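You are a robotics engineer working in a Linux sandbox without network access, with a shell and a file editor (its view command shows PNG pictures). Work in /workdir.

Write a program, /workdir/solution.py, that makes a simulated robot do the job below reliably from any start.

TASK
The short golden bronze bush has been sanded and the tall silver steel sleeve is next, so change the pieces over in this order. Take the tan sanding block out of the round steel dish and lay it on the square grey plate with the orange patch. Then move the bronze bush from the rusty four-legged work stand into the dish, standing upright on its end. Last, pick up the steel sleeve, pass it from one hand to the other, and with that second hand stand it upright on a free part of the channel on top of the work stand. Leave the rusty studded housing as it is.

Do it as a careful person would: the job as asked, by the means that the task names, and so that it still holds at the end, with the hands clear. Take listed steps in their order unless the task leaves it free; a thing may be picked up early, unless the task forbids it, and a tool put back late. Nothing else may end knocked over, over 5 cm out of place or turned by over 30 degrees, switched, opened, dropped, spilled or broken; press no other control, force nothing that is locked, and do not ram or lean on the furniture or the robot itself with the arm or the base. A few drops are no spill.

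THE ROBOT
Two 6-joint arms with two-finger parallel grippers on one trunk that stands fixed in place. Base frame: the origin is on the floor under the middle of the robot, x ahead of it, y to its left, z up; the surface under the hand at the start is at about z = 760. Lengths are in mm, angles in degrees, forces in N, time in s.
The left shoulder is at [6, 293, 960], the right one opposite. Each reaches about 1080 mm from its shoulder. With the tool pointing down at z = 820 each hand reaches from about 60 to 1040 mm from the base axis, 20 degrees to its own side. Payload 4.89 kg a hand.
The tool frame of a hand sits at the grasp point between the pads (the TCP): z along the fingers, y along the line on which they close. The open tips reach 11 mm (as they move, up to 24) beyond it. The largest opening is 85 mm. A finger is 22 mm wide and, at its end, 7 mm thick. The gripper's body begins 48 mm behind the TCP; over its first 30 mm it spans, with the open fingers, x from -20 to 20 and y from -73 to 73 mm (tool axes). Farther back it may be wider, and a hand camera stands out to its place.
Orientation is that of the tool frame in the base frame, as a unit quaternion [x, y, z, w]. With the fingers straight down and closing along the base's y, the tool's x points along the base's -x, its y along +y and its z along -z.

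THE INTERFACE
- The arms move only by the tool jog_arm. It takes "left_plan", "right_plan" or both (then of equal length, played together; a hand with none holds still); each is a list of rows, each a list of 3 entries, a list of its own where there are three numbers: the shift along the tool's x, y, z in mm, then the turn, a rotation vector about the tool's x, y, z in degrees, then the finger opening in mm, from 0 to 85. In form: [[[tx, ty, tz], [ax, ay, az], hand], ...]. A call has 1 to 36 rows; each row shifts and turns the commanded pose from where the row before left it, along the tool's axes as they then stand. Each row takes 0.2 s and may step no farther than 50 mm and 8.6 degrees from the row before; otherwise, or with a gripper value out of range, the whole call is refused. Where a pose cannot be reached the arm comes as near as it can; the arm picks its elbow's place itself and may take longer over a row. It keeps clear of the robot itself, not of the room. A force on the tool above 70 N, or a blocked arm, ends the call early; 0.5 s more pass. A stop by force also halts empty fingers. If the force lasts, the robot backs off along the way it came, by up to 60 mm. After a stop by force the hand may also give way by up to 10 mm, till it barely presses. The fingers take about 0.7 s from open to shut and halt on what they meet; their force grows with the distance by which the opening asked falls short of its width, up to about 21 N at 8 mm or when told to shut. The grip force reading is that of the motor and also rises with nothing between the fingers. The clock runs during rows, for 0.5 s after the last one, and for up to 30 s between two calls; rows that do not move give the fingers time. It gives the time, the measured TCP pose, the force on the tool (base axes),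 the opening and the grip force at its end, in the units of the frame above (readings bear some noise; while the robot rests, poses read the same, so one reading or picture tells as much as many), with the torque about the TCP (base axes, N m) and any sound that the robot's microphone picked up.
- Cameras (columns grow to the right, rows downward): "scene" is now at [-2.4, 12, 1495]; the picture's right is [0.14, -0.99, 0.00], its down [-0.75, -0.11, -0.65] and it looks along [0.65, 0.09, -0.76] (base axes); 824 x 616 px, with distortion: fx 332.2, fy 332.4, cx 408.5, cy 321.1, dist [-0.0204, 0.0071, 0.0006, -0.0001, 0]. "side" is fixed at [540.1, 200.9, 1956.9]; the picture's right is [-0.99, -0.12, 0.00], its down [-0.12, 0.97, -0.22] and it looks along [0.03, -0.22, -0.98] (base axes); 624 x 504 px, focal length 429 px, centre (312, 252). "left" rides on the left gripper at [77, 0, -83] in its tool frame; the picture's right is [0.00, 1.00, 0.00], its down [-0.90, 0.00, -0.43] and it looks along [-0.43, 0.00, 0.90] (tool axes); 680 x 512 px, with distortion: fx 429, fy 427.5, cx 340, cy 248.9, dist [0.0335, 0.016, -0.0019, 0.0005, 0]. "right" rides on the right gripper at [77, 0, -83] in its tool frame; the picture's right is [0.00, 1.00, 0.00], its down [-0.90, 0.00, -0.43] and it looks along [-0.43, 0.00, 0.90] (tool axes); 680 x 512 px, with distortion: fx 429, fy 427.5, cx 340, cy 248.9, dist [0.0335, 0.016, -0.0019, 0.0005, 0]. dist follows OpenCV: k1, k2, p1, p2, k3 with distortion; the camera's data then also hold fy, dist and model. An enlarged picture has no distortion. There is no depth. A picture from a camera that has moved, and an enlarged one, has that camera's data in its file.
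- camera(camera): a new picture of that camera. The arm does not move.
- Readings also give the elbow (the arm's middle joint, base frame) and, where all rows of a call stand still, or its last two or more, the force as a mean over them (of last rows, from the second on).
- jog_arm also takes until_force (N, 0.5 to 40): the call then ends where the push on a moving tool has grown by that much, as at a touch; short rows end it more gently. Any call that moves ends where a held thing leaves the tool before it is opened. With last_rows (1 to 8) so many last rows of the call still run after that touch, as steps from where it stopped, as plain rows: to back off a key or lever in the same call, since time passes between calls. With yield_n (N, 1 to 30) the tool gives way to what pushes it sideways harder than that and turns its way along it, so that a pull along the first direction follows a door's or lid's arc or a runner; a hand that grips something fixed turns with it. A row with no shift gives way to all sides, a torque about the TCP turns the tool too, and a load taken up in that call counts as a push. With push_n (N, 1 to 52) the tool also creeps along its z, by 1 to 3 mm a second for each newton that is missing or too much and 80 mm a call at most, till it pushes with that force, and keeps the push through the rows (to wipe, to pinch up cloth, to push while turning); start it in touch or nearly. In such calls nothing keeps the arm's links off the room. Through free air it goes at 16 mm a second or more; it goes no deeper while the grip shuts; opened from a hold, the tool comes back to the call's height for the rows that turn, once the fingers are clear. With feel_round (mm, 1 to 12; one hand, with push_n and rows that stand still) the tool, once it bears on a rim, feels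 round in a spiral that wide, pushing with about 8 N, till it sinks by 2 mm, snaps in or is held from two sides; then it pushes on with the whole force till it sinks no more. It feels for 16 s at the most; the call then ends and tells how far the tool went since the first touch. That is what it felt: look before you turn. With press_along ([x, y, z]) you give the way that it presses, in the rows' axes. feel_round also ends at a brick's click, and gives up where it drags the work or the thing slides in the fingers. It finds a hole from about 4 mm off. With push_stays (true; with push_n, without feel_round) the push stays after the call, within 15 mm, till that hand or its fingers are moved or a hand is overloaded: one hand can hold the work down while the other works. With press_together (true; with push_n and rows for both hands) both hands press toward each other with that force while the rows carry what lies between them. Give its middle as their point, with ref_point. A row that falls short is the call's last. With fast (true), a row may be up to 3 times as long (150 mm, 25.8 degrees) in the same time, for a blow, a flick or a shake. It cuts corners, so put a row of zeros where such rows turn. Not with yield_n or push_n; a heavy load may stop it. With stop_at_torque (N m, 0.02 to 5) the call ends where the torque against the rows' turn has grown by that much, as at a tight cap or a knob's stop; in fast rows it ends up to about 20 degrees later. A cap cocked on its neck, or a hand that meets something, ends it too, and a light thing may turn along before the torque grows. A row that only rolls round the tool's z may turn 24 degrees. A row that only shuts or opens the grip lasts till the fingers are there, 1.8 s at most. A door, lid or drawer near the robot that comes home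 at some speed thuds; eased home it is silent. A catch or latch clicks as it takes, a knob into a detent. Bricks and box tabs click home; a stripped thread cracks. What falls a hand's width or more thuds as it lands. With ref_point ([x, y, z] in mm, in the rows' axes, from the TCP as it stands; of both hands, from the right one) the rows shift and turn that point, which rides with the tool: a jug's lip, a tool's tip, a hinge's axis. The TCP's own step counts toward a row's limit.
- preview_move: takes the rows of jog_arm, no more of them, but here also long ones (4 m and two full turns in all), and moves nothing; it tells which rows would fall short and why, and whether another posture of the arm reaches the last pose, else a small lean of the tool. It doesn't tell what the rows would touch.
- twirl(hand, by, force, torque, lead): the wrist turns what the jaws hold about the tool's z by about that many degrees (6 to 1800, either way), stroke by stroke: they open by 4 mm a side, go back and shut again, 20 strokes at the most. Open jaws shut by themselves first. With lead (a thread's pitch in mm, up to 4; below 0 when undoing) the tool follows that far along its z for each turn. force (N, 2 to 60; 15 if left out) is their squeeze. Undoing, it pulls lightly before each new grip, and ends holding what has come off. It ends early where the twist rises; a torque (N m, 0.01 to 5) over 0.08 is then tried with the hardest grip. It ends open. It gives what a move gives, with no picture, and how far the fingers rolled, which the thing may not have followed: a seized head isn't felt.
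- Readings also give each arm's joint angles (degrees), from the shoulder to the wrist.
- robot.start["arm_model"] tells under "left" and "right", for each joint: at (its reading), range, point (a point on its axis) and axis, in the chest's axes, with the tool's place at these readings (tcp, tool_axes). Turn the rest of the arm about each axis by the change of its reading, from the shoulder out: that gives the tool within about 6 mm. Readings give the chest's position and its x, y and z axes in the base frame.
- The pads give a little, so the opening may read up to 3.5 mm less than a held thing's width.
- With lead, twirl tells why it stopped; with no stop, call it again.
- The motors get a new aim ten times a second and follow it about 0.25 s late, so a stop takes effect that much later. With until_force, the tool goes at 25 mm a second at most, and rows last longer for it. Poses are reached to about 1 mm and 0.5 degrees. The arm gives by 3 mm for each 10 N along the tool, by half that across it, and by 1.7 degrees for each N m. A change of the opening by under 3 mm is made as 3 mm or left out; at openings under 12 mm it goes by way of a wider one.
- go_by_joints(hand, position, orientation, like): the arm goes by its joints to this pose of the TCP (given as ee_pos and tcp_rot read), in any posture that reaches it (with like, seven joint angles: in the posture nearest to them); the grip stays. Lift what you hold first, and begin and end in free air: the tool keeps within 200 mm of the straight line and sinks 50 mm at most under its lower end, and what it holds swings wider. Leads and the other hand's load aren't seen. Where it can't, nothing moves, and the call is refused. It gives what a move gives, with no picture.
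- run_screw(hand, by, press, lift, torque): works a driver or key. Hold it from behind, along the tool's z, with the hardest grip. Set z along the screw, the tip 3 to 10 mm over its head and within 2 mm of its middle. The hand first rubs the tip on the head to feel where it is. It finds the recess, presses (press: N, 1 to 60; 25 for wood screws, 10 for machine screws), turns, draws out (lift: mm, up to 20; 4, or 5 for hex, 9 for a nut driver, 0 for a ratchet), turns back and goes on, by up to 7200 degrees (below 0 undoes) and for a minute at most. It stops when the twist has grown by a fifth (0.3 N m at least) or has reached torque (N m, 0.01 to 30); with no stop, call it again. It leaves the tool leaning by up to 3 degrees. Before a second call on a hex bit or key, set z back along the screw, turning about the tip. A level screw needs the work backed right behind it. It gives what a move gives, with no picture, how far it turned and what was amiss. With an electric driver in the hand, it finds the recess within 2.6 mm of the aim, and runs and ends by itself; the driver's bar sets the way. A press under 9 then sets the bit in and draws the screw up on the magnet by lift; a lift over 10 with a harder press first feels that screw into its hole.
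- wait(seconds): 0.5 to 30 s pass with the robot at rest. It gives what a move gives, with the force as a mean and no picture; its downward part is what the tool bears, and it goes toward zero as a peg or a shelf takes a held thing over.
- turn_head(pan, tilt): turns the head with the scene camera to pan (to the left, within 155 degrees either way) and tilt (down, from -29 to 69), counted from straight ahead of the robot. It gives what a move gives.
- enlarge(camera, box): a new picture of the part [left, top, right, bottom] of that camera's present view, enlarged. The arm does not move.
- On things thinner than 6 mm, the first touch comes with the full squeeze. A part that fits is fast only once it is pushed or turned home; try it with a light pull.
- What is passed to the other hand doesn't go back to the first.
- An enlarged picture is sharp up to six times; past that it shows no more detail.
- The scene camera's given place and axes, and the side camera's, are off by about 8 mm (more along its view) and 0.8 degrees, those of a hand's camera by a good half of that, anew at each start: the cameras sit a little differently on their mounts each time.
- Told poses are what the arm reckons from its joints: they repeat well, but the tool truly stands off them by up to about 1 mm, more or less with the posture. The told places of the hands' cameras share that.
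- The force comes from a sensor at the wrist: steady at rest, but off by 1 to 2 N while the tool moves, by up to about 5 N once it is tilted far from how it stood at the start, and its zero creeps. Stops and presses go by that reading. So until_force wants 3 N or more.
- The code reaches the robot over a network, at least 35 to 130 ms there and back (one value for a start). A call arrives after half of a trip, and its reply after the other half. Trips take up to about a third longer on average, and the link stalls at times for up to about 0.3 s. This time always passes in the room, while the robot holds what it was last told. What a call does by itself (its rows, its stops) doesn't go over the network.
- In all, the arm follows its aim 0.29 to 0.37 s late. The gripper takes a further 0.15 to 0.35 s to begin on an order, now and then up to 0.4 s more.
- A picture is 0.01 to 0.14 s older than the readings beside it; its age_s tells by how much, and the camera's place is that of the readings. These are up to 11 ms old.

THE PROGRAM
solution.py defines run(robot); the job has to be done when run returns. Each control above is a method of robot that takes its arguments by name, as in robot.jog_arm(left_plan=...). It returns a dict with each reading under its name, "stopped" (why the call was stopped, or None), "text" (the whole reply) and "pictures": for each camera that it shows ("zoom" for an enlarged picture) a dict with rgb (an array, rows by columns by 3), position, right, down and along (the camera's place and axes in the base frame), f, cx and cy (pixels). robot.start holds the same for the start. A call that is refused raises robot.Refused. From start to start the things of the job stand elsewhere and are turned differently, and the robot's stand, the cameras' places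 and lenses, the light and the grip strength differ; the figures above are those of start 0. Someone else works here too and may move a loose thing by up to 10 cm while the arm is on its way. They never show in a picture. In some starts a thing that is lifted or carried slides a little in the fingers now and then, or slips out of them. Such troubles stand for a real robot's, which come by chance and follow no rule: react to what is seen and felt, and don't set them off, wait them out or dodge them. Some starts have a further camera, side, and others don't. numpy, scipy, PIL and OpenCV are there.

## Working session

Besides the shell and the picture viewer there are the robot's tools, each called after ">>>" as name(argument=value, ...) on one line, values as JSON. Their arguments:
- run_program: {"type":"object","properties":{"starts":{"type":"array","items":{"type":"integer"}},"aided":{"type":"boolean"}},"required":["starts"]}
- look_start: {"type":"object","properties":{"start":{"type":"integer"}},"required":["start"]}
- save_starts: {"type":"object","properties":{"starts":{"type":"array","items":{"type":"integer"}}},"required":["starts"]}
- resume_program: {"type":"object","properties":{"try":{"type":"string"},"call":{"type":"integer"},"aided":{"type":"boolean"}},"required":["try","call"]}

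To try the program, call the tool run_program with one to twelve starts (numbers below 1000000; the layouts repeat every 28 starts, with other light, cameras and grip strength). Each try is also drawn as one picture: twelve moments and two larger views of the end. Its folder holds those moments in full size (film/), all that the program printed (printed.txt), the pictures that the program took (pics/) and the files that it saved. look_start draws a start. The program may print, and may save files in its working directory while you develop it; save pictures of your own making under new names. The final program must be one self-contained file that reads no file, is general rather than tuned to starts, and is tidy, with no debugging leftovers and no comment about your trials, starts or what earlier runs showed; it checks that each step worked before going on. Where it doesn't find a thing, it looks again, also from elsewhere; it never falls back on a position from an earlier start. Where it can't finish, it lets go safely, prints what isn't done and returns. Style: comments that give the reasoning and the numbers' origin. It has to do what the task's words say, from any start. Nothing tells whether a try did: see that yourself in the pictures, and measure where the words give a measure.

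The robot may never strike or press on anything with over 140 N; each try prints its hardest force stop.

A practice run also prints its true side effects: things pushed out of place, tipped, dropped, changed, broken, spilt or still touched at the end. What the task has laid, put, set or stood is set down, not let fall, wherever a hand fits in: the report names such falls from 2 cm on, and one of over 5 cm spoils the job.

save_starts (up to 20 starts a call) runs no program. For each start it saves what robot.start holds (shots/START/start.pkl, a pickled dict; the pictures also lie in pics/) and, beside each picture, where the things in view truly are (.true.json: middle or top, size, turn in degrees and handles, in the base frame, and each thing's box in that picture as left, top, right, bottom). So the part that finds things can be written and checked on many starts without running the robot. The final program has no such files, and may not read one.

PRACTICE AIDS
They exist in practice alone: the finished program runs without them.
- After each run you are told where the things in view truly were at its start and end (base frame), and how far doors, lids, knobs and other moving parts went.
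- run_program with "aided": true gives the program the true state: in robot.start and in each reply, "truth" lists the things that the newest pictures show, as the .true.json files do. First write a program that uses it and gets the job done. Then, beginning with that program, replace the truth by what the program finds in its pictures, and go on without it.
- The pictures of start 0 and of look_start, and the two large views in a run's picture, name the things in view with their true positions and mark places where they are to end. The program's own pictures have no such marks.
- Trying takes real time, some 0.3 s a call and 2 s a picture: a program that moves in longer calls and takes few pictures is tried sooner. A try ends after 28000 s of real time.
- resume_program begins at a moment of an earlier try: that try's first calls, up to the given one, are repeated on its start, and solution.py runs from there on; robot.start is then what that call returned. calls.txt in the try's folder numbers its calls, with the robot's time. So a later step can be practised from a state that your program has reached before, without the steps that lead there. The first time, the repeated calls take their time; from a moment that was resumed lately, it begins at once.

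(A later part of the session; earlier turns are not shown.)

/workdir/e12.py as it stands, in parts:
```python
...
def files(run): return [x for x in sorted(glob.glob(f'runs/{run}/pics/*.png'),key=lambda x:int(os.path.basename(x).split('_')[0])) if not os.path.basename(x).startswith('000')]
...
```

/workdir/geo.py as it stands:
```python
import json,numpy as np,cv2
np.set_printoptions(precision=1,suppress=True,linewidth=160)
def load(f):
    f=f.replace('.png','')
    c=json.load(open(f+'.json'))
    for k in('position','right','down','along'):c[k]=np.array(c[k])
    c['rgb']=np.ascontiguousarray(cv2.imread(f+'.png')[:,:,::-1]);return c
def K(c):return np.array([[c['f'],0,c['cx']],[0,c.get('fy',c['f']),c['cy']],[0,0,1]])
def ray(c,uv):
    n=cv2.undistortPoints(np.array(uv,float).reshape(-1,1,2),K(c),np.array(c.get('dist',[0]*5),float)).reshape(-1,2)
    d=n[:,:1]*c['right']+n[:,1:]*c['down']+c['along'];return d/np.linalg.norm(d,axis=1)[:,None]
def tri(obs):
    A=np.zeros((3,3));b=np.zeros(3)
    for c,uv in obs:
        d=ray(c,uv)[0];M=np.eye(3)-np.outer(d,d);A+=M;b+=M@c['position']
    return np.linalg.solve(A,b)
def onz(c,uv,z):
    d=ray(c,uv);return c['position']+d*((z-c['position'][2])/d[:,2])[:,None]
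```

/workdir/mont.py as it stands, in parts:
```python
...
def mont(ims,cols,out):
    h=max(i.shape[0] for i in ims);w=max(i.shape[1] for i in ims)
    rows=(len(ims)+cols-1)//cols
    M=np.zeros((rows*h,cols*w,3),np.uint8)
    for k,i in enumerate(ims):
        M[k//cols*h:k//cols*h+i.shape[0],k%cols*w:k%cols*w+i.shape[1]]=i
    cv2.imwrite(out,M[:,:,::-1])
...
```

View /workdir/o.png

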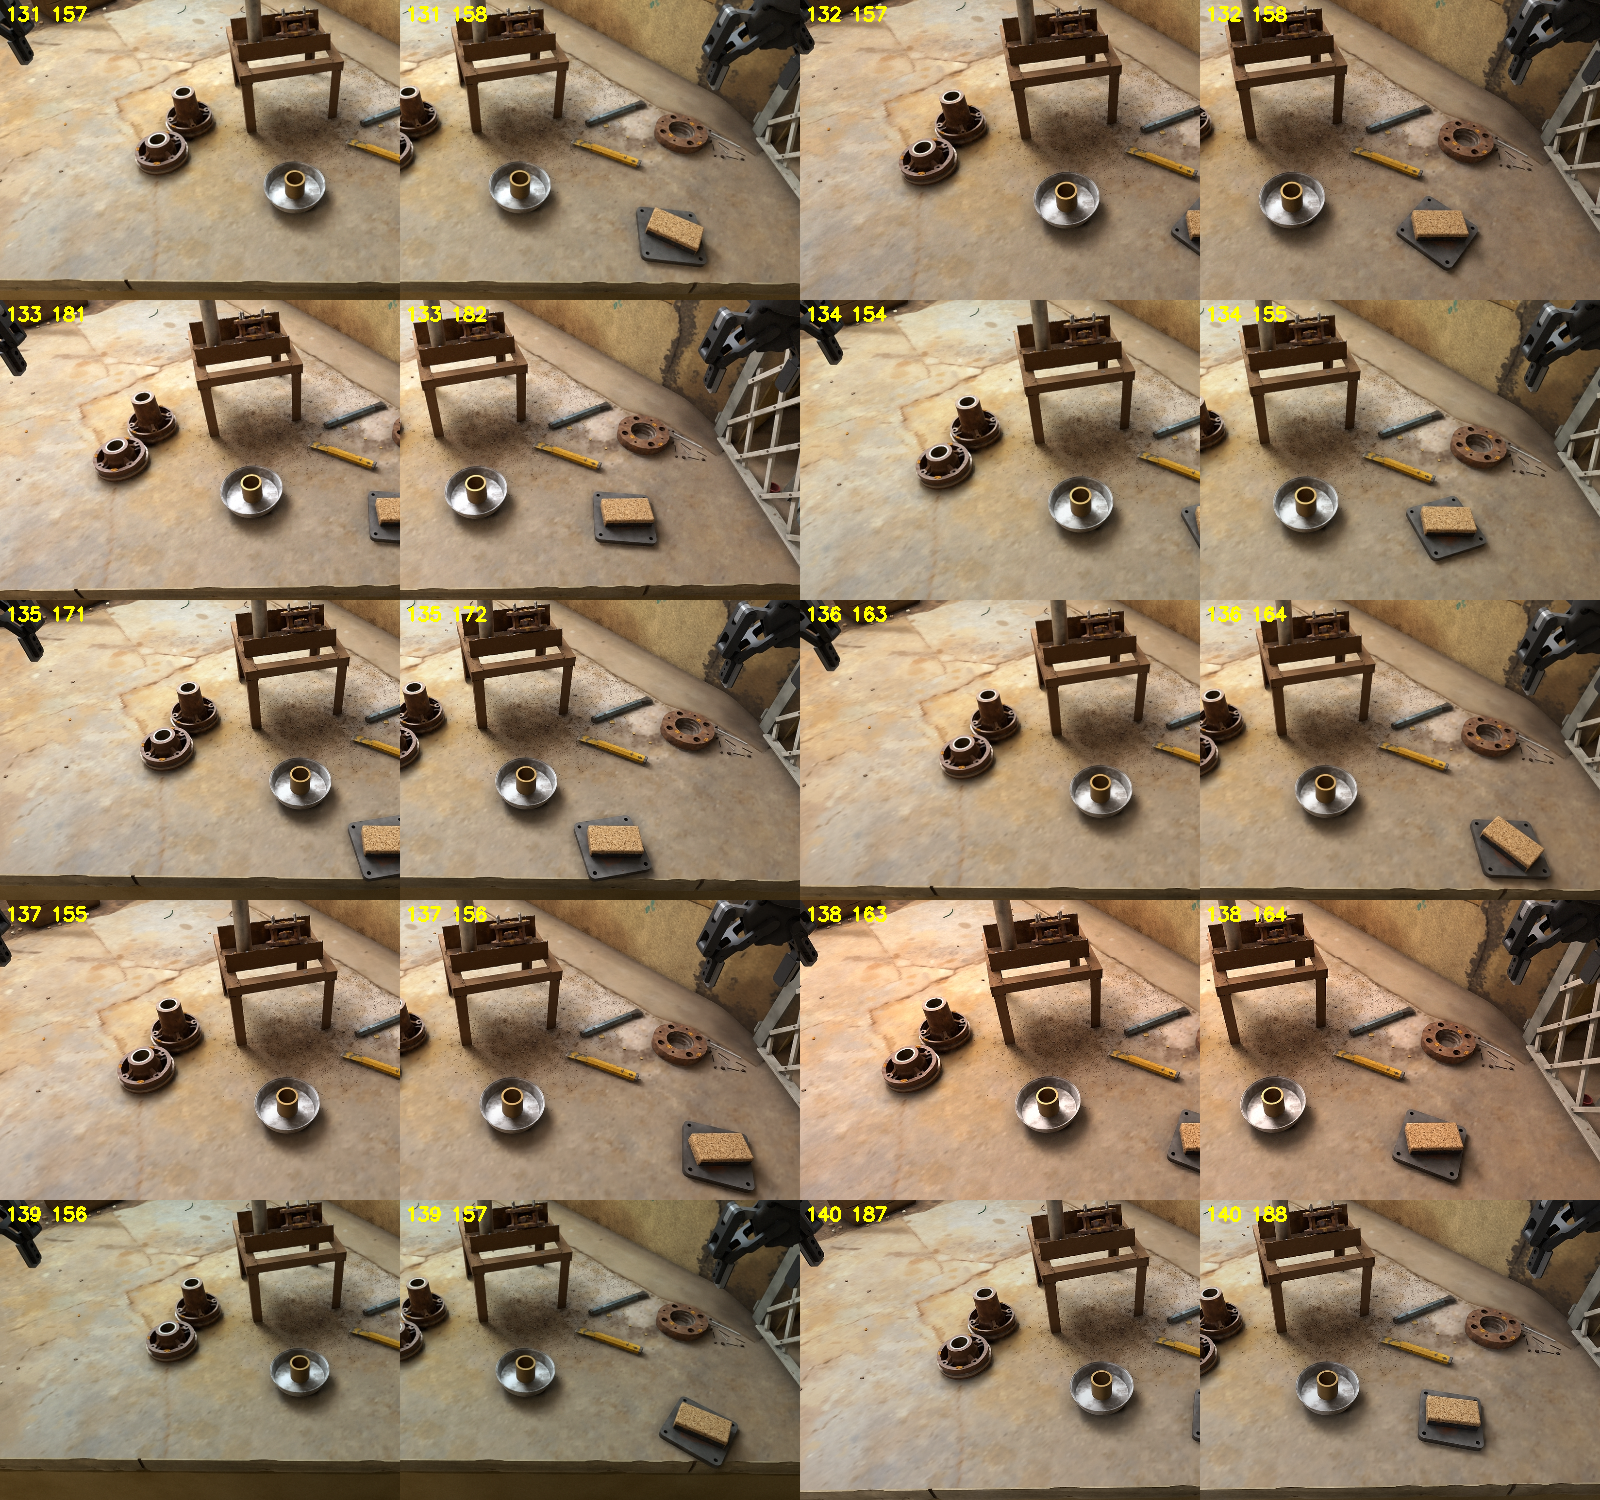

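>>> run_program(starts=[141,142,143,144,145,146,147,148,149,150,151,152])

```text
start 141: the program ran to its end; ended at 237 s after 133 calls; force stops 0; side effects: none; picture: runs/034_start141/film.png
truly, at the start (base frame, mm): sanding block middle [580.0, 100.0, 793.0], turned -90.0 degrees; motor base plate middle [556.0, -262.0, 767.0], turned -80.0 degrees; bronze bush middle [933.0, 207.0, 990.0], turned -90.0 degrees; nut dish top [580.0, 100.0, 774.0], turned -90.0 degrees; shaft sleeve middle [471.0, 292.0, 845.0], turned 112.0 degrees; work stand channel top [951.0, 140.0, 965.0], turned -75.0 degrees
truly, at the end (base frame, mm): sanding block middle [557.0, -261.0, 789.0], turned -90.0 degrees; motor base plate middle [556.0, -262.0, 767.0], turned -80.0 degrees; bronze bush middle [580.0, 101.0, 799.0], turned -89.0 degrees; nut dish top [581.0, 100.0, 774.0], turned -90.0 degrees; shaft sleeve middle [934.0, 209.0, 1050.0], turned -173.0 degrees; work stand channel top [951.0, 140.0, 965.0], turned -75.0 degrees; lattice gate middle [577.0, -586.0, 1183.0], turned to 0.0 degrees (shut 32.0, open -35.0); slatted gate leaf middle [464.0, -641.0, 1186.0], turned to 0.0 degrees (shut 0.0, open 170.0)
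truly, parts that move: lattice gate turns from 32 (shut) to -35 (open) degrees: 0 at the start, 0 to 0 on the way, 0 at the end; slatted gate leaf turns from 0 (shut) to 170 (open) degrees: 0 at the start, 0 to 0 on the way, 0 at the end
Done: the block is on the plate, the bush in the dish and the sleeve on the channel.

start 142: the program ran to its end; ended at 465 s after 180 calls; force stops 0; side effects: bush tipped; bush was dropped, not set down; picture: runs/034_start142/film.png
truly, at the start (base frame, mm): sanding block middle [580.0, 50.0, 793.0], turned -90.0 degrees; motor base plate middle [542.0, -311.0, 767.0], turned 72.0 degrees; bronze bush middle [933.0, 157.0, 990.0], turned -90.0 degrees; nut dish top [580.0, 50.0, 774.0], turned -90.0 degrees; shaft sleeve middle [489.0, 174.0, 845.0], turned -63.0 degrees
truly, at the end (base frame, mm): sanding block middle [543.0, -312.0, 789.0], turned -90.0 degrees; motor base plate middle [542.0, -311.0, 767.0], turned 72.0 degrees; bronze bush middle [1009.0, 216.0, 785.0], turned 118.0 degrees; nut dish top [580.0, 50.0, 774.0], turned -90.0 degrees; shaft sleeve middle [489.0, 174.0, 845.0], turned -63.0 degrees; work stand channel top [951.0, 90.0, 965.0], turned -75.0 degrees; lattice gate middle [576.0, -636.0, 1183.0], turned to 0.0 degrees (shut 32.0, open -35.0); slatted gate leaf middle [464.0, -691.0, 1186.0], turned to 0.0 degrees (shut 0.0, open 170.0)
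truly, parts that move: lattice gate turns from 32 (shut) to -35 (open) degrees: 0 at the start, 0 to 0 on the way, 0 at the end; slatted gate leaf turns from 0 (shut) to 170 (open) degrees: 0 at the start, 0 to 0 on the way, 0 at the end
Trying again: what was held has slipped out of the fingers.
Can't finish: the bronze bush is nowhere to be seen.
Not done: stand the bronze bush in the dish.
Not done: pass the steel sleeve from hand to hand and stand it on the channel.

start 143: the program ran to its end; ended at 335 s after 152 calls; force stops 0; side effects: none; picture: runs/034_start143/film.png
truly, at the start (base frame, mm): sanding block middle [630.0, 0.0, 793.0], turned -90.0 degrees; motor base plate middle [507.0, -355.0, 767.0], turned -169.0 degrees; bronze bush middle [983.0, 107.0, 990.0], turned -90.0 degrees; nut dish top [630.0, 0.0, 774.0], turned -90.0 degrees; shaft sleeve middle [445.0, 135.0, 845.0], turned -20.0 degrees; work stand channel top [1001.0, 40.0, 965.0], turned -75.0 degrees
truly, at the end (base frame, mm): sanding block middle [506.0, -352.0, 789.0], turned -90.0 degrees; motor base plate middle [507.0, -355.0, 767.0], turned -169.0 degrees; bronze bush middle [630.0, 1.0, 799.0], turned -169.0 degrees; nut dish top [631.0, 0.0, 774.0], turned -90.0 degrees; shaft sleeve middle [979.0, 113.0, 1050.0], turned -55.0 degrees; work stand channel top [1001.0, 40.0, 965.0], turned -75.0 degrees
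truly, parts that move: lattice gate turns from 32 (shut) to -35 (open) degrees: 0 at the start, 0 to 0 on the way, 0 at the end; slatted gate leaf turns from 0 (shut) to 170 (open) degrees: 0 at the start, 0 to 0 on the way, 0 at the end
Done: the block is on the plate, the bush in the dish and the sleeve on the channel.

start 144: the program ran to its end; ended at 236 s after 133 calls; force stops 0; side effects: none; picture: runs/034_start144/film.png
truly, at the start (base frame, mm): sanding block middle [580.0, 50.0, 793.0], turned -90.0 degrees; motor base plate middle [476.0, -184.0, 767.0], turned -91.0 degrees; bronze bush middle [933.0, 157.0, 990.0], turned -90.0 degrees; nut dish top [580.0, 50.0, 774.0], turned -90.0 degrees; shaft sleeve middle [407.0, 135.0, 845.0], turned -87.0 degrees
truly, at the end (base frame, mm): sanding block middle [476.0, -184.0, 789.0], turned -90.0 degrees; motor base plate middle [476.0, -184.0, 767.0], turned -91.0 degrees; bronze bush middle [582.0, 50.0, 799.0], turned -169.0 degrees; nut dish top [581.0, 50.0, 774.0], turned -90.0 degrees; shaft sleeve middle [932.0, 160.0, 1050.0], turned -33.0 degrees; work stand channel top [951.0, 90.0, 965.0], turned -75.0 degrees; lattice gate middle [576.0, -636.0, 1183.0], turned to 0.0 degrees (shut 32.0, open -35.0); slatted gate leaf middle [464.0, -691.0, 1186.0], turned to 0.0 degrees (shut 0.0, open 170.0)
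truly, parts that move: lattice gate turns from 32 (shut) to -35 (open) degrees: 0 at the start, 0 to 0 on the way, 0 at the end; slatted gate leaf turns from 0 (shut) to 170 (open) degrees: 0 at the start, 0 to 0 on the way, 0 at the end
Done: the block is on the plate, the bush in the dish and the sleeve on the channel.

start 145: the program ran to its end; ended at 381 s after 195 calls; force stops 0; side effects: none; picture: runs/034_start145/film.png
truly, at the start (base frame, mm): sanding block middle [580.0, 100.0, 793.0], turned -90.0 degrees; motor base plate middle [506.0, -276.0, 767.0], turned -105.0 degrees; bronze bush middle [933.0, 207.0, 990.0], turned -90.0 degrees; nut dish top [580.0, 100.0, 774.0], turned -90.0 degrees; shaft sleeve middle [486.0, 427.0, 845.0], turned 167.0 degrees; steel parts dish middle [580.0, 100.0, 781.0], turned -90.0 degrees
truly, at the end (base frame, mm): sanding block middle [507.0, -276.0, 789.0], turned -90.0 degrees; motor base plate middle [506.0, -276.0, 767.0], turned -105.0 degrees; bronze bush middle [582.0, 101.0, 799.0], turned -89.0 degrees; nut dish top [582.0, 100.0, 774.0], turned -90.0 degrees; shaft sleeve middle [932.0, 210.0, 1051.0], turned -131.0 degrees; work stand channel top [951.0, 140.0, 965.0], turned -75.0 degrees; lattice gate middle [577.0, -586.0, 1183.0], turned to 0.0 degrees (shut 32.0, open -35.0); slatted gate leaf middle [464.0, -641.0, 1186.0], turned to 0.0 degrees (shut 0.0, open 170.0)
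truly, parts that move: lattice gate turns from 32 (shut) to -35 (open) degrees: 0 at the start, 0 to 0 on the way, 0 at the end; slatted gate leaf turns from 0 (shut) to 170 (open) degrees: 0 at the start, 0 to 0 on the way, 0 at the end
Trying again: what was held has slipped out of the fingers.
Trying again: what was held has slipped out of the fingers.
Done: the block is on the plate, the bush in the dish and the sleeve on the channel.

start 146: the program ran to its end; ended at 241 s after 133 calls; force stops 0; side effects: none; picture: runs/034_start146/film.png
truly, at the start (base frame, mm): sanding block middle [580.0, 0.0, 793.0], turned -90.0 degrees; motor base plate middle [409.0, -79.0, 767.0], turned -83.0 degrees; bronze bush middle [933.0, 107.0, 990.0], turned -90.0 degrees; nut dish top [580.0, 0.0, 774.0], turned -90.0 degrees; shaft sleeve middle [442.0, 369.0, 845.0], turned -19.0 degrees; work stand channel top [951.0, 40.0, 965.0], turned -75.0 degrees
truly, at the end (base frame, mm): sanding block middle [409.0, -80.0, 789.0], turned -79.0 degrees; motor base plate middle [409.0, -79.0, 767.0], turned -83.0 degrees; bronze bush middle [579.0, 0.0, 799.0], turned -90.0 degrees; nut dish top [580.0, 0.0, 774.0], turned -90.0 degrees; shaft sleeve middle [930.0, 110.0, 1050.0], turned 36.0 degrees; work stand channel top [951.0, 40.0, 965.0], turned -75.0 degrees; lattice gate middle [576.0, -686.0, 1183.0], turned to 0.0 degrees (shut 32.0, open -35.0); slatted gate leaf middle [464.0, -741.0, 1186.0], turned to 0.0 degrees (shut 0.0, open 170.0)
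truly, parts that move: lattice gate turns from 32 (shut) to -35 (open) degrees: 0 at the start, 0 to 0 on the way, 0 at the end; slatted gate leaf turns from 0 (shut) to 170 (open) degrees: 0 at the start, 0 to 0 on the way, 0 at the end
Done: the block is on the plate, the bush in the dish and the sleeve on the channel.

start 147: the program ran to its end; ended at 314 s after 177 calls; force stops 0; side effects: none; picture: runs/034_start147/film.png
truly, at the start (base frame, mm): sanding block middle [580.0, 50.0, 793.0], turned -90.0 degrees; motor base plate middle [546.0, -125.0, 767.0], turned 85.0 degrees; bronze bush middle [933.0, 157.0, 990.0], turned -90.0 degrees; nut dish top [580.0, 50.0, 774.0], turned -90.0 degrees; shaft sleeve middle [422.0, 207.0, 845.0], turned -175.0 degrees; work stand channel top [951.0, 90.0, 965.0], turned -75.0 degrees
truly, at the end (base frame, mm): sanding block middle [548.0, -125.0, 789.0], turned -90.0 degrees; motor base plate middle [546.0, -125.0, 767.0], turned 85.0 degrees; bronze bush middle [582.0, 50.0, 799.0], turned -159.0 degrees; nut dish top [581.0, 50.0, 774.0], turned -90.0 degrees; shaft sleeve middle [933.0, 160.0, 1050.0], turned -133.0 degrees; work stand channel top [951.0, 90.0, 965.0], turned -75.0 degrees; lattice gate middle [576.0, -636.0, 1183.0], turned to 0.0 degrees (shut 32.0, open -35.0); slatted gate leaf middle [464.0, -691.0, 1186.0], turned to 0.0 degrees (shut 0.0, open 170.0)
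truly, parts that move: lattice gate turns from 32 (shut) to -35 (open) degrees: 0 at the start, 0 to 0 on the way, 0 at the end; slatted gate leaf turns from 0 (shut) to 170 (open) degrees: 0 at the start, 0 to 0 on the way, 0 at the end
Trying again: the steel sleeve slid in the fingers or touched something.
Trying again: the steel sleeve slid in the fingers or touched something.
Done: the block is on the plate, the bush in the dish and the sleeve on the channel.

start 148: the program ran to its end; ended at 599 s after 251 calls; force stops 0; side effects: none; picture: runs/034_start148/film.png
truly, at the start (base frame, mm): sanding block middle [580.0, 50.0, 793.0], turned -90.0 degrees; motor base plate middle [432.0, -148.0, 767.0], turned 165.0 degrees; bronze bush middle [933.0, 157.0, 990.0], turned -90.0 degrees; nut dish top [580.0, 50.0, 774.0], turned -90.0 degrees; shaft sleeve middle [468.0, 45.0, 845.0], turned -83.0 degrees; work stand channel top [951.0, 90.0, 965.0], turned -75.0 degrees
truly, at the end (base frame, mm): sanding block middle [432.0, -151.0, 789.0], turned -80.0 degrees; motor base plate middle [432.0, -148.0, 767.0], turned 165.0 degrees; bronze bush middle [579.0, 50.0, 799.0], turned 160.0 degrees; nut dish top [580.0, 50.0, 774.0], turned -90.0 degrees; shaft sleeve middle [931.0, 161.0, 1051.0], turned -38.0 degrees; work stand channel top [951.0, 90.0, 965.0], turned -75.0 degrees; lattice gate middle [576.0, -636.0, 1183.0], turned to 0.0 degrees (shut 32.0, open -35.0); slatted gate leaf middle [464.0, -691.0, 1186.0], turned to 0.0 degrees (shut 0.0, open 170.0)
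truly, parts that move: lattice gate turns from 32 (shut) to -35 (open) degrees: 0 at the start, 0 to 0 on the way, 0 at the end; slatted gate leaf turns from 0 (shut) to 170 (open) degrees: 0 at the start, 0 to 0 on the way, 0 at the end
Trying again: no hand has room to take the bronze bush and set it down.
Done: the block is on the plate, the bush in the dish and the sleeve on the channel.

start 149: the program ran to its end; ended at 224 s after 133 calls; force stops 0; side effects: none; picture: runs/034_start149/film.png
truly, at the start (base frame, mm): sanding block middle [580.0, 50.0, 793.0], turned -90.0 degrees; motor base plate middle [415.0, -198.0, 767.0], turned -164.0 degrees; bronze bush middle [933.0, 157.0, 990.0], turned -90.0 degrees; nut dish top [580.0, 50.0, 774.0], turned -90.0 degrees; shaft sleeve middle [745.0, 210.0, 845.0], turned -139.0 degrees
truly, at the end (base frame, mm): sanding block middle [415.0, -201.0, 789.0], turned -90.0 degrees; motor base plate middle [415.0, -198.0, 767.0], turned -164.0 degrees; bronze bush middle [581.0, 50.0, 799.0], turned -110.0 degrees; nut dish top [580.0, 50.0, 774.0], turned -90.0 degrees; shaft sleeve middle [932.0, 159.0, 1050.0], turned -23.0 degrees; work stand channel top [951.0, 90.0, 965.0], turned -75.0 degrees; lattice gate middle [576.0, -636.0, 1183.0], turned to 0.0 degrees (shut 32.0, open -35.0); slatted gate leaf middle [464.0, -691.0, 1186.0], turned to 0.0 degrees (shut 0.0, open 170.0)
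truly, parts that move: lattice gate turns from 32 (shut) to -35 (open) degrees: 0 at the start, 0 to 0 on the way, 0 at the end; slatted gate leaf turns from 0 (shut) to 170 (open) degrees: 0 at the start, 0 to 0 on the way, 0 at the end
Done: the block is on the plate, the bush in the dish and the sleeve on the channel.

start 150: the program ran to its end; ended at 238 s after 140 calls; force stops 0; side effects: none; picture: runs/034_start150/film.png
truly, at the start (base frame, mm): sanding block middle [580.0, 0.0, 793.0], turned -90.0 degrees; motor base plate middle [511.0, -328.0, 767.0], turned -118.0 degrees; bronze bush middle [933.0, 107.0, 990.0], turned -90.0 degrees; nut dish top [580.0, 0.0, 774.0], turned -90.0 degrees; shaft sleeve middle [404.0, 348.0, 845.0], turned 88.0 degrees
truly, at the end (base frame, mm): sanding block middle [514.0, -330.0, 789.0], turned -90.0 degrees; motor base plate middle [511.0, -328.0, 767.0], turned -118.0 degrees; bronze bush middle [582.0, 0.0, 799.0], turned -130.0 degrees; nut dish top [582.0, 0.0, 774.0], turned -90.0 degrees; shaft sleeve middle [932.0, 108.0, 1050.0], turned 123.0 degrees; lattice gate middle [576.0, -686.0, 1183.0], turned to 0.0 degrees (shut 32.0, open -35.0); slatted gate leaf middle [464.0, -741.0, 1186.0], turned to 0.0 degrees (shut 0.0, open 170.0)
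truly, parts that move: lattice gate turns from 32 (shut) to -35 (open) degrees: 0 at the start, 0 to 0 on the way, 0 at the end; slatted gate leaf turns from 0 (shut) to 170 (open) degrees: 0 at the start, 0 to 0 on the way, 0 at the end
Trying again: the steel sleeve slid in the fingers or touched something.
Done: the block is on the plate, the bush in the dish and the sleeve on the channel.

start 151: the program ran to its end; ended at 239 s after 133 calls; force stops 0; side effects: none; picture: runs/034_start151/film.png
truly, at the start (base frame, mm): sanding block middle [530.0, 100.0, 793.0], turned -90.0 degrees; motor base plate middle [434.0, -333.0, 767.0], turned 86.0 degrees; bronze bush middle [883.0, 207.0, 990.0], turned -90.0 degrees; nut dish top [530.0, 100.0, 774.0], turned -90.0 degrees; shaft sleeve middle [484.0, 263.0, 845.0], turned 75.0 degrees; work stand channel top [901.0, 140.0, 965.0], turned -75.0 degrees
truly, at the end (base frame, mm): sanding block middle [426.0, -330.0, 789.0], turned -100.0 degrees; motor base plate middle [434.0, -333.0, 767.0], turned 86.0 degrees; bronze bush middle [527.0, 101.0, 799.0], turned -89.0 degrees; nut dish top [529.0, 100.0, 774.0], turned -90.0 degrees; shaft sleeve middle [882.0, 207.0, 1050.0], turned 140.0 degrees; work stand channel top [901.0, 140.0, 965.0], turned -75.0 degrees; lattice gate middle [526.0, -586.0, 1183.0], turned to 0.0 degrees (shut 32.0, open -35.0); slatted gate leaf middle [414.0, -641.0, 1186.0], turned to 0.0 degrees (shut 0.0, open 170.0)
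truly, parts that move: lattice gate turns from 32 (shut) to -35 (open) degrees: 0 at the start, 0 to 0 on the way, 0 at the end; slatted gate leaf turns from 0 (shut) to 170 (open) degrees: 0 at the start, 0 to 0 on the way, 0 at the end
Done: the block is on the plate, the bush in the dish and the sleeve on the channel.

start 152: the program ran to its end; ended at 262 s after 140 calls; force stops 0; side effects: none; picture: runs/034_start152/film.png
truly, at the start (base frame, mm): sanding block middle [580.0, 100.0, 793.0], turned -90.0 degrees; motor base plate middle [452.0, -200.0, 767.0], turned 131.0 degrees; bronze bush middle [933.0, 207.0, 990.0], turned -90.0 degrees; nut dish top [580.0, 100.0, 774.0], turned -90.0 degrees; shaft sleeve middle [443.0, 209.0, 845.0], turned 121.0 degrees; lattice gate middle [576.0, -586.0, 1183.0], turned to 0.0 degrees (shut 32.0, open -35.0); slatted gate leaf middle [464.0, -641.0, 1186.0], turned to 0.0 degrees (shut 0.0, open 170.0)
truly, at the end (base frame, mm): sanding block middle [452.0, -202.0, 789.0], turned -90.0 degrees; motor base plate middle [452.0, -200.0, 767.0], turned 131.0 degrees; bronze bush middle [579.0, 102.0, 799.0], turned -90.0 degrees; nut dish top [580.0, 100.0, 774.0], turned -90.0 degrees; shaft sleeve middle [933.0, 208.0, 1050.0], turned 166.0 degrees; lattice gate middle [576.0, -586.0, 1183.0], turned to 0.0 degrees (shut 32.0, open -35.0); slatted gate leaf middle [464.0, -641.0, 1186.0], turned to 0.0 degrees (shut 0.0, open 170.0)
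truly, parts that move: lattice gate turns from 32 (shut) to -35 (open) degrees: 0 at the start, 0 to 0 on the way, 0 at the end; slatted gate leaf turns from 0 (shut) to 170 (open) degrees: 0 at the start, 0 to 0 on the way, 0 at the end
Done: the block is on the plate, the bush in the dish and the sleeve on the channel.
```

```bash
cd /workdir && python - <<'EOF'
import glob,os,cv2,numpy as np
rows=[]
for s in (133,135):
    fs=sorted(glob.glob(f'runs/033_start{s}/pics/*zoom*.png'),key=lambda x:int(os.path.basename(x).split('_')[0]))
    row=[]
    for f in fs[-11:-3]:
        im=cv2.resize(cv2.imread(f),(400,300)); cv2.putText(im,f'{s} {os.path.basename(f)[:3]}',(5,20),0,0.6,(0,255,255),2); row.append(im)
    rows+=[np.hstack(row[:4]),np.hstack(row[4:])]
cv2.imwrite('o2.png',np.vstack(rows))
EOF
```

```text
(no output)
```

View /workdir/o2.png

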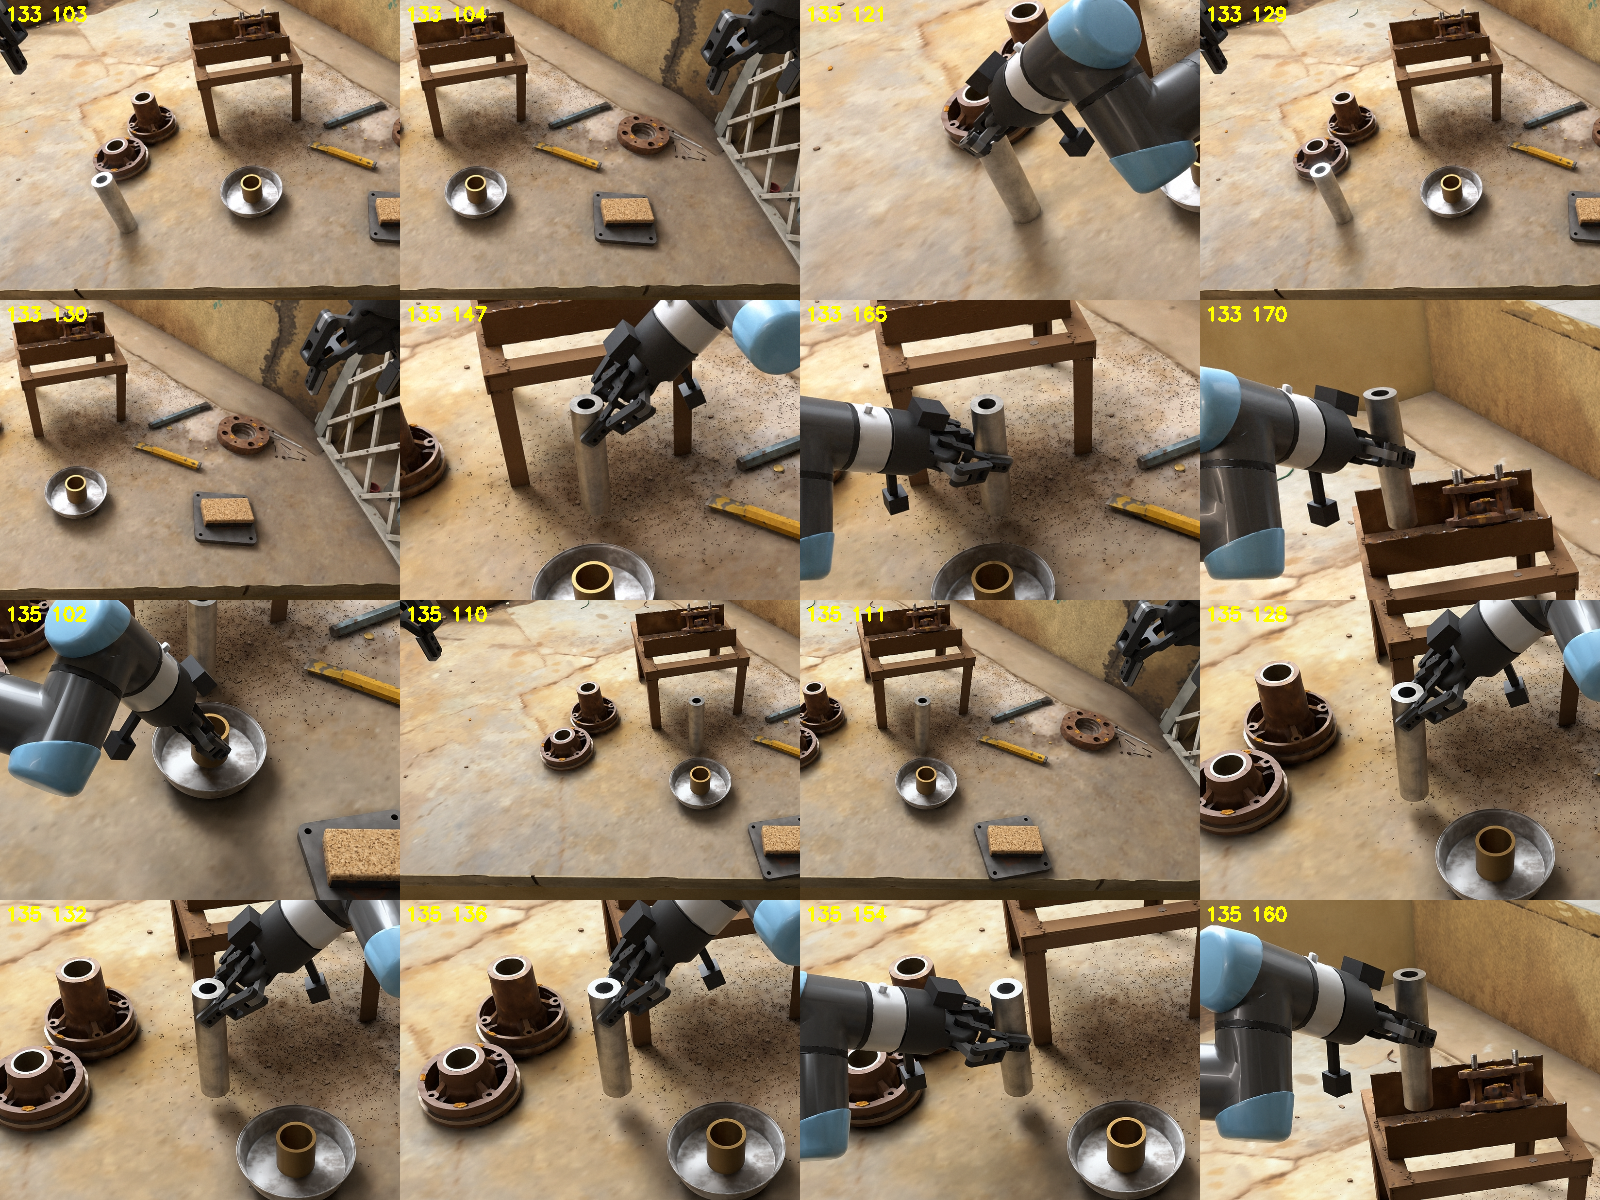

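View /workdir/runs/034_start142/film.png

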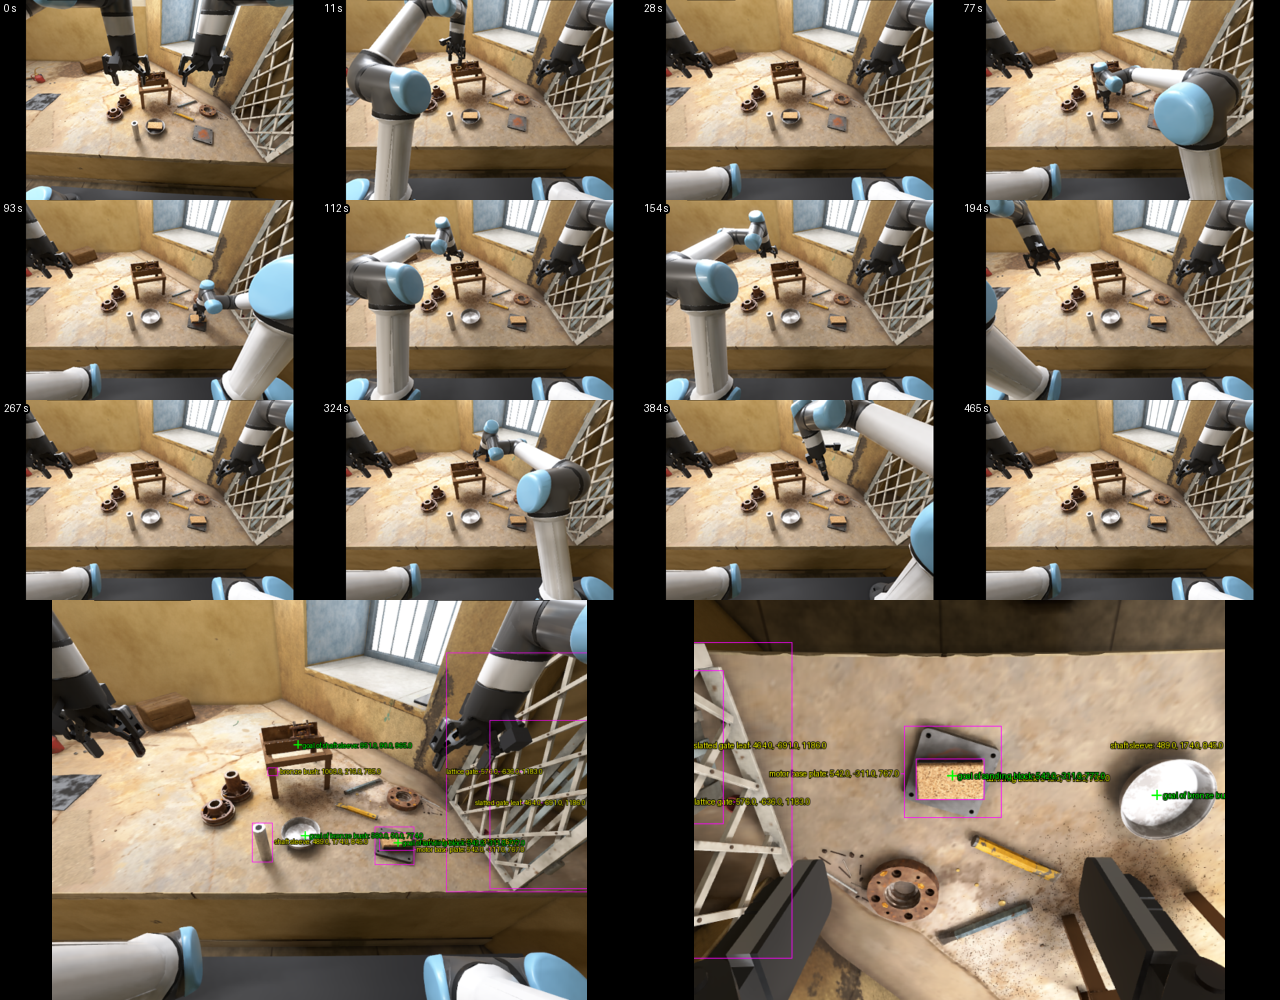

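```bash
cd /workdir && ls runs/034_start142/pics/*.png | xargs -n1 basename | tr '\n' ' '; echo; sed -n 78,110p runs/034_start142/calls.txt | tr '\n' ';'; echo; ls runs/034_start148/pics/*.png | xargs -n1 basename | tr '\n' ' '; cat mont.py; cat t_common.py
```

```text
000_left.png 000_right.png 000_scene.png 000_side.png 005_scene.png 006_zoom.png 007_zoom.png 009_left.png 011_left.png 014_left.png 016_left.png 020_right.png 022_right.png 025_right.png 027_right.png 032_left.png 034_left.png 035_zoom.png 038_zoom.png 039_zoom.png 042_right.png 044_right.png 046_right.png 049_right.png 051_right.png 057_right.png 058_zoom.png 061_right.png 062_zoom.png 070_zoom.png 071_zoom.png 075_left.png 077_left.png 079_left.png 082_left.png 084_left.png 094_zoom.png 095_zoom.png 098_left.png 100_left.png 102_left.png 105_left.png 107_left.png 110_left.png 111_zoom.png 112_zoom.png 115_left.png 117_left.png 119_left.png 121_left.png 125_right.png 127_right.png 129_right.png 131_right.png 135_left.png 137_left.png 139_left.png 143_right.png 145_right.png 147_right.png 150_zoom.png 151_zoom.png 153_left.png 156_left.png 158_left.png 162_right.png 164_right.png 166_right.png 170_left.png 172_left.png 174_left.png 175_zoom.png 176_zoom.png 179_left.png 181_left.png 183_left.png 185_left.png 188_right.png 190_right.png 192_right.png 195_right.png 199_left.png 202_left.png 204_left.png 207_left.png 209_left.png 211_left.png 
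78 140.5 s enlarge;79 154.0 s jog_arm;80 154.1 s camera;81 156.1 s jog_arm;82 156.2 s camera;83 158.9 s jog_arm;84 158.9 s camera;85 171.7 s jog_arm;86 171.7 s camera;87 178.6 s jog_arm;88 178.7 s camera;89 180.7 s jog_arm;90 180.8 s camera;91 190.2 s enlarge;92 190.2 s enlarge;93 193.5 s jog_arm;94 193.6 s camera;95 195.6 s jog_arm;96 195.7 s camera;97 197.8 s jog_arm;98 197.9 s camera;99 200.0 s jog_arm;100 200.0 s camera;101 203.4 s jog_arm;102 205.5 s jog_arm;103 205.5 s camera;104 207.6 s jog_arm;105 207.7 s camera;106 209.8 s jog_arm;107 209.8 s camera;108 212.0 s jog_arm;109 212.1 s camera;110 215.2 s jog_arm;
000_left.png 000_right.png 000_scene.png 000_side.png 004_scene.png 005_zoom.png 006_zoom.png 008_left.png 010_left.png 013_left.png 015_left.png 019_right.png 021_right.png 024_right.png 026_right.png 031_left.png 033_left.png 034_zoom.png 037_zoom.png 038_zoom.png 041_right.png 043_right.png 045_right.png 048_right.png 050_right.png 055_right.png 056_zoom.png 060_right.png 061_zoom.png 069_zoom.png 070_zoom.png 074_left.png 076_left.png 078_left.png 081_left.png 083_left.png 089_left.png 090_zoom.png 093_left.png 094_zoom.png 103_zoom.png 104_zoom.png 105_zoom.png 108_right.png 110_right.png 112_right.png 116_right.png 118_right.png 120_right.png 123_right.png 125_right.png 127_right.png 131_left.png 133_left.png 135_left.png 139_right.png 141_right.png 143_right.png 146_right.png 148_right.png 150_right.png 151_zoom.png 153_zoom.png 156_left.png 158_left.png 160_left.png 162_left.png 166_right.png 168_right.png 170_right.png 172_right.png 176_right.png 178_right.png 180_right.png 184_zoom.png 185_zoom.png 187_right.png 189_right.png 191_right.png 194_right.png 196_right.png 198_right.png 200_right.png 202_right.png 204_right.png 205_zoom.png 207_zoom.png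 210_left.png 212_left.png 214_left.png 216_left.png 219_right.png 221_right.png 224_right.png 226_right.png 230_right.png 232_right.png 234_right.png 237_right.png 239_right.png 242_right.png 244_right.png 246_right.png 250_right.png 251_zoom.png 254_left.png 256_left.png 258_left.png 260_left.png 262_left.png 267_left.png 268_zoom.png 273_left.png 274_zoom.png 277_left.png 278_zoom.png 284_zoom.png 285_zoom.png 286_zoom.png import sys,pickle,numpy as np,cv2
def mont(ims,cols,out):
    h=max(i.shape[0] for i in ims);w=max(i.shape[1] for i in ims)
    rows=(len(ims)+cols-1)//cols
    M=np.zeros((rows*h,cols*w,3),np.uint8)
    for k,i in enumerate(ims):
        M[k//cols*h:k//cols*h+i.shape[0],k%cols*w:k%cols*w+i.shape[1]]=i
    cv2.imwrite(out,M[:,:,::-1])
if __name__=='__main__':
    for g in range(2):
        ims=[]
        for s in range(g*14,g*14+14):
            d=pickle.load(open(f'shots/{s}/start.pkl','rb'))
            im=np.ascontiguousarray(d['pictures']['scene']['rgb'][100:500,150:700])
            cv2.putText(im,str(s),(5,25),0,0.9,(255,0,0),2)
            ims.append(im)
        mont(ims,4,f'/tmp/m{g}.png')
import glob,json,time,sys,re
import numpy as np,cv2
np.set_printoptions(precision=1,suppress=True,linewidth=170)
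G={}
for f in sorted(glob.glob('/workdir/src/*.py')): exec(compile(open(f).read(),f,'exec'),G)
globals().update({k:v for k,v in G.items() if not k.startswith('__')})
from geo import load
from mont import mont
import plan0
def own_balls(p,w=85):
    # the hand's own balls from the told camera pose
    A=np.array([p['right'],p['down'],p['along']]).T
    C=np.array([[0,1,0],[-.9027,0,-.4303],[-.4303,0,.9027]]).T
    R=A@C.T;t=p['position']-R@[77,0,-83]
    B=plan0.gripper_balls(w)[:-2];return np.c_[t+B[:,:3]@R.T,B[:,3]]
def pic(f,mounts={},w=85):
    p=load(f);cam=f.split('_')[-1].replace('.png','').replace('zoom','scene')
    v=View(p,mounts.get(cam,np.zeros(6))).without(own_balls(p,w) if cam in('left','right') else ());v.cam=cam;v.name=f;return v
def truth(s):
    th={}
    for f in glob.glob(f'/workdir/shots/{s%28}/pics/*.true.json'):
        for t in json.load(open(f))['things']: th[t['name'].split()[-1]]=dict(t,c=np.array(t.get('centre',t.get('top'))))
    return th
def draw(v,things,col=(0,255,0),crop=None,size=320):
    im=np.clip(np.exp(v.log)-12,0,255).astype(np.uint8);im[v.free==0]//=2;sc=1
    if crop is not None:
        (u,w),d=v.project(np.array(crop[0],float));h=crop[1]*v.matrix[0,0]/max(d,1);sc=size/2/h
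        im=cv2.warpAffine(im,np.array([[sc,0,size/2-sc*u],[0,sc,size/2-sc*w]]),(size,size),flags=cv2.INTER_CUBIC);o=np.array([size/2-sc*u,size/2-sc*w])
    else:o=0
    for t in things:
        q=t.shape.outline(t.local(v.position));p,s=t.placed(q[:,:3]),q[:,3:]@t.axes.T
        for a,b in zip(v.project(p-.3*s)[0]*sc+o,v.project(p+.3*s)[0]*sc+o):
            if np.abs([a,b]).max()<1e4: cv2.line(im,tuple((a*8).astype(int)),tuple((b*8).astype(int)),col,1,cv2.LINE_AA,3)
    return im
def tiles(x0,y0,x1,y1,z,r): return [(x,y,z) for x in np.arange(x0+r,x1+r,2*r) for y in np.arange(y0+r,y1+r,2*r)]
```

```bash
cd /workdir && cat > e15.py <<'EOF'
from e12 import *
fs=files('034_start148')
def get(n): return [f for f in fs if os.path.basename(f).startswith(f'{n:03d}')][0]
ims=[]
for n in (93,94,103,105,108,110,112,116,118,120,123,125,127,131,133,135,146,148,150,176):
    im=cv2.resize(cv2.imread(get(n)),(400,300))[:,:,::-1].copy(); cv2.putText(im,os.path.basename(get(n))[:-4],(5,20),0,0.6,(255,255,0),2); ims.append(im)
mont(ims,4,'o.png')
EOF
python e15.py
```

```text
(no output)
```

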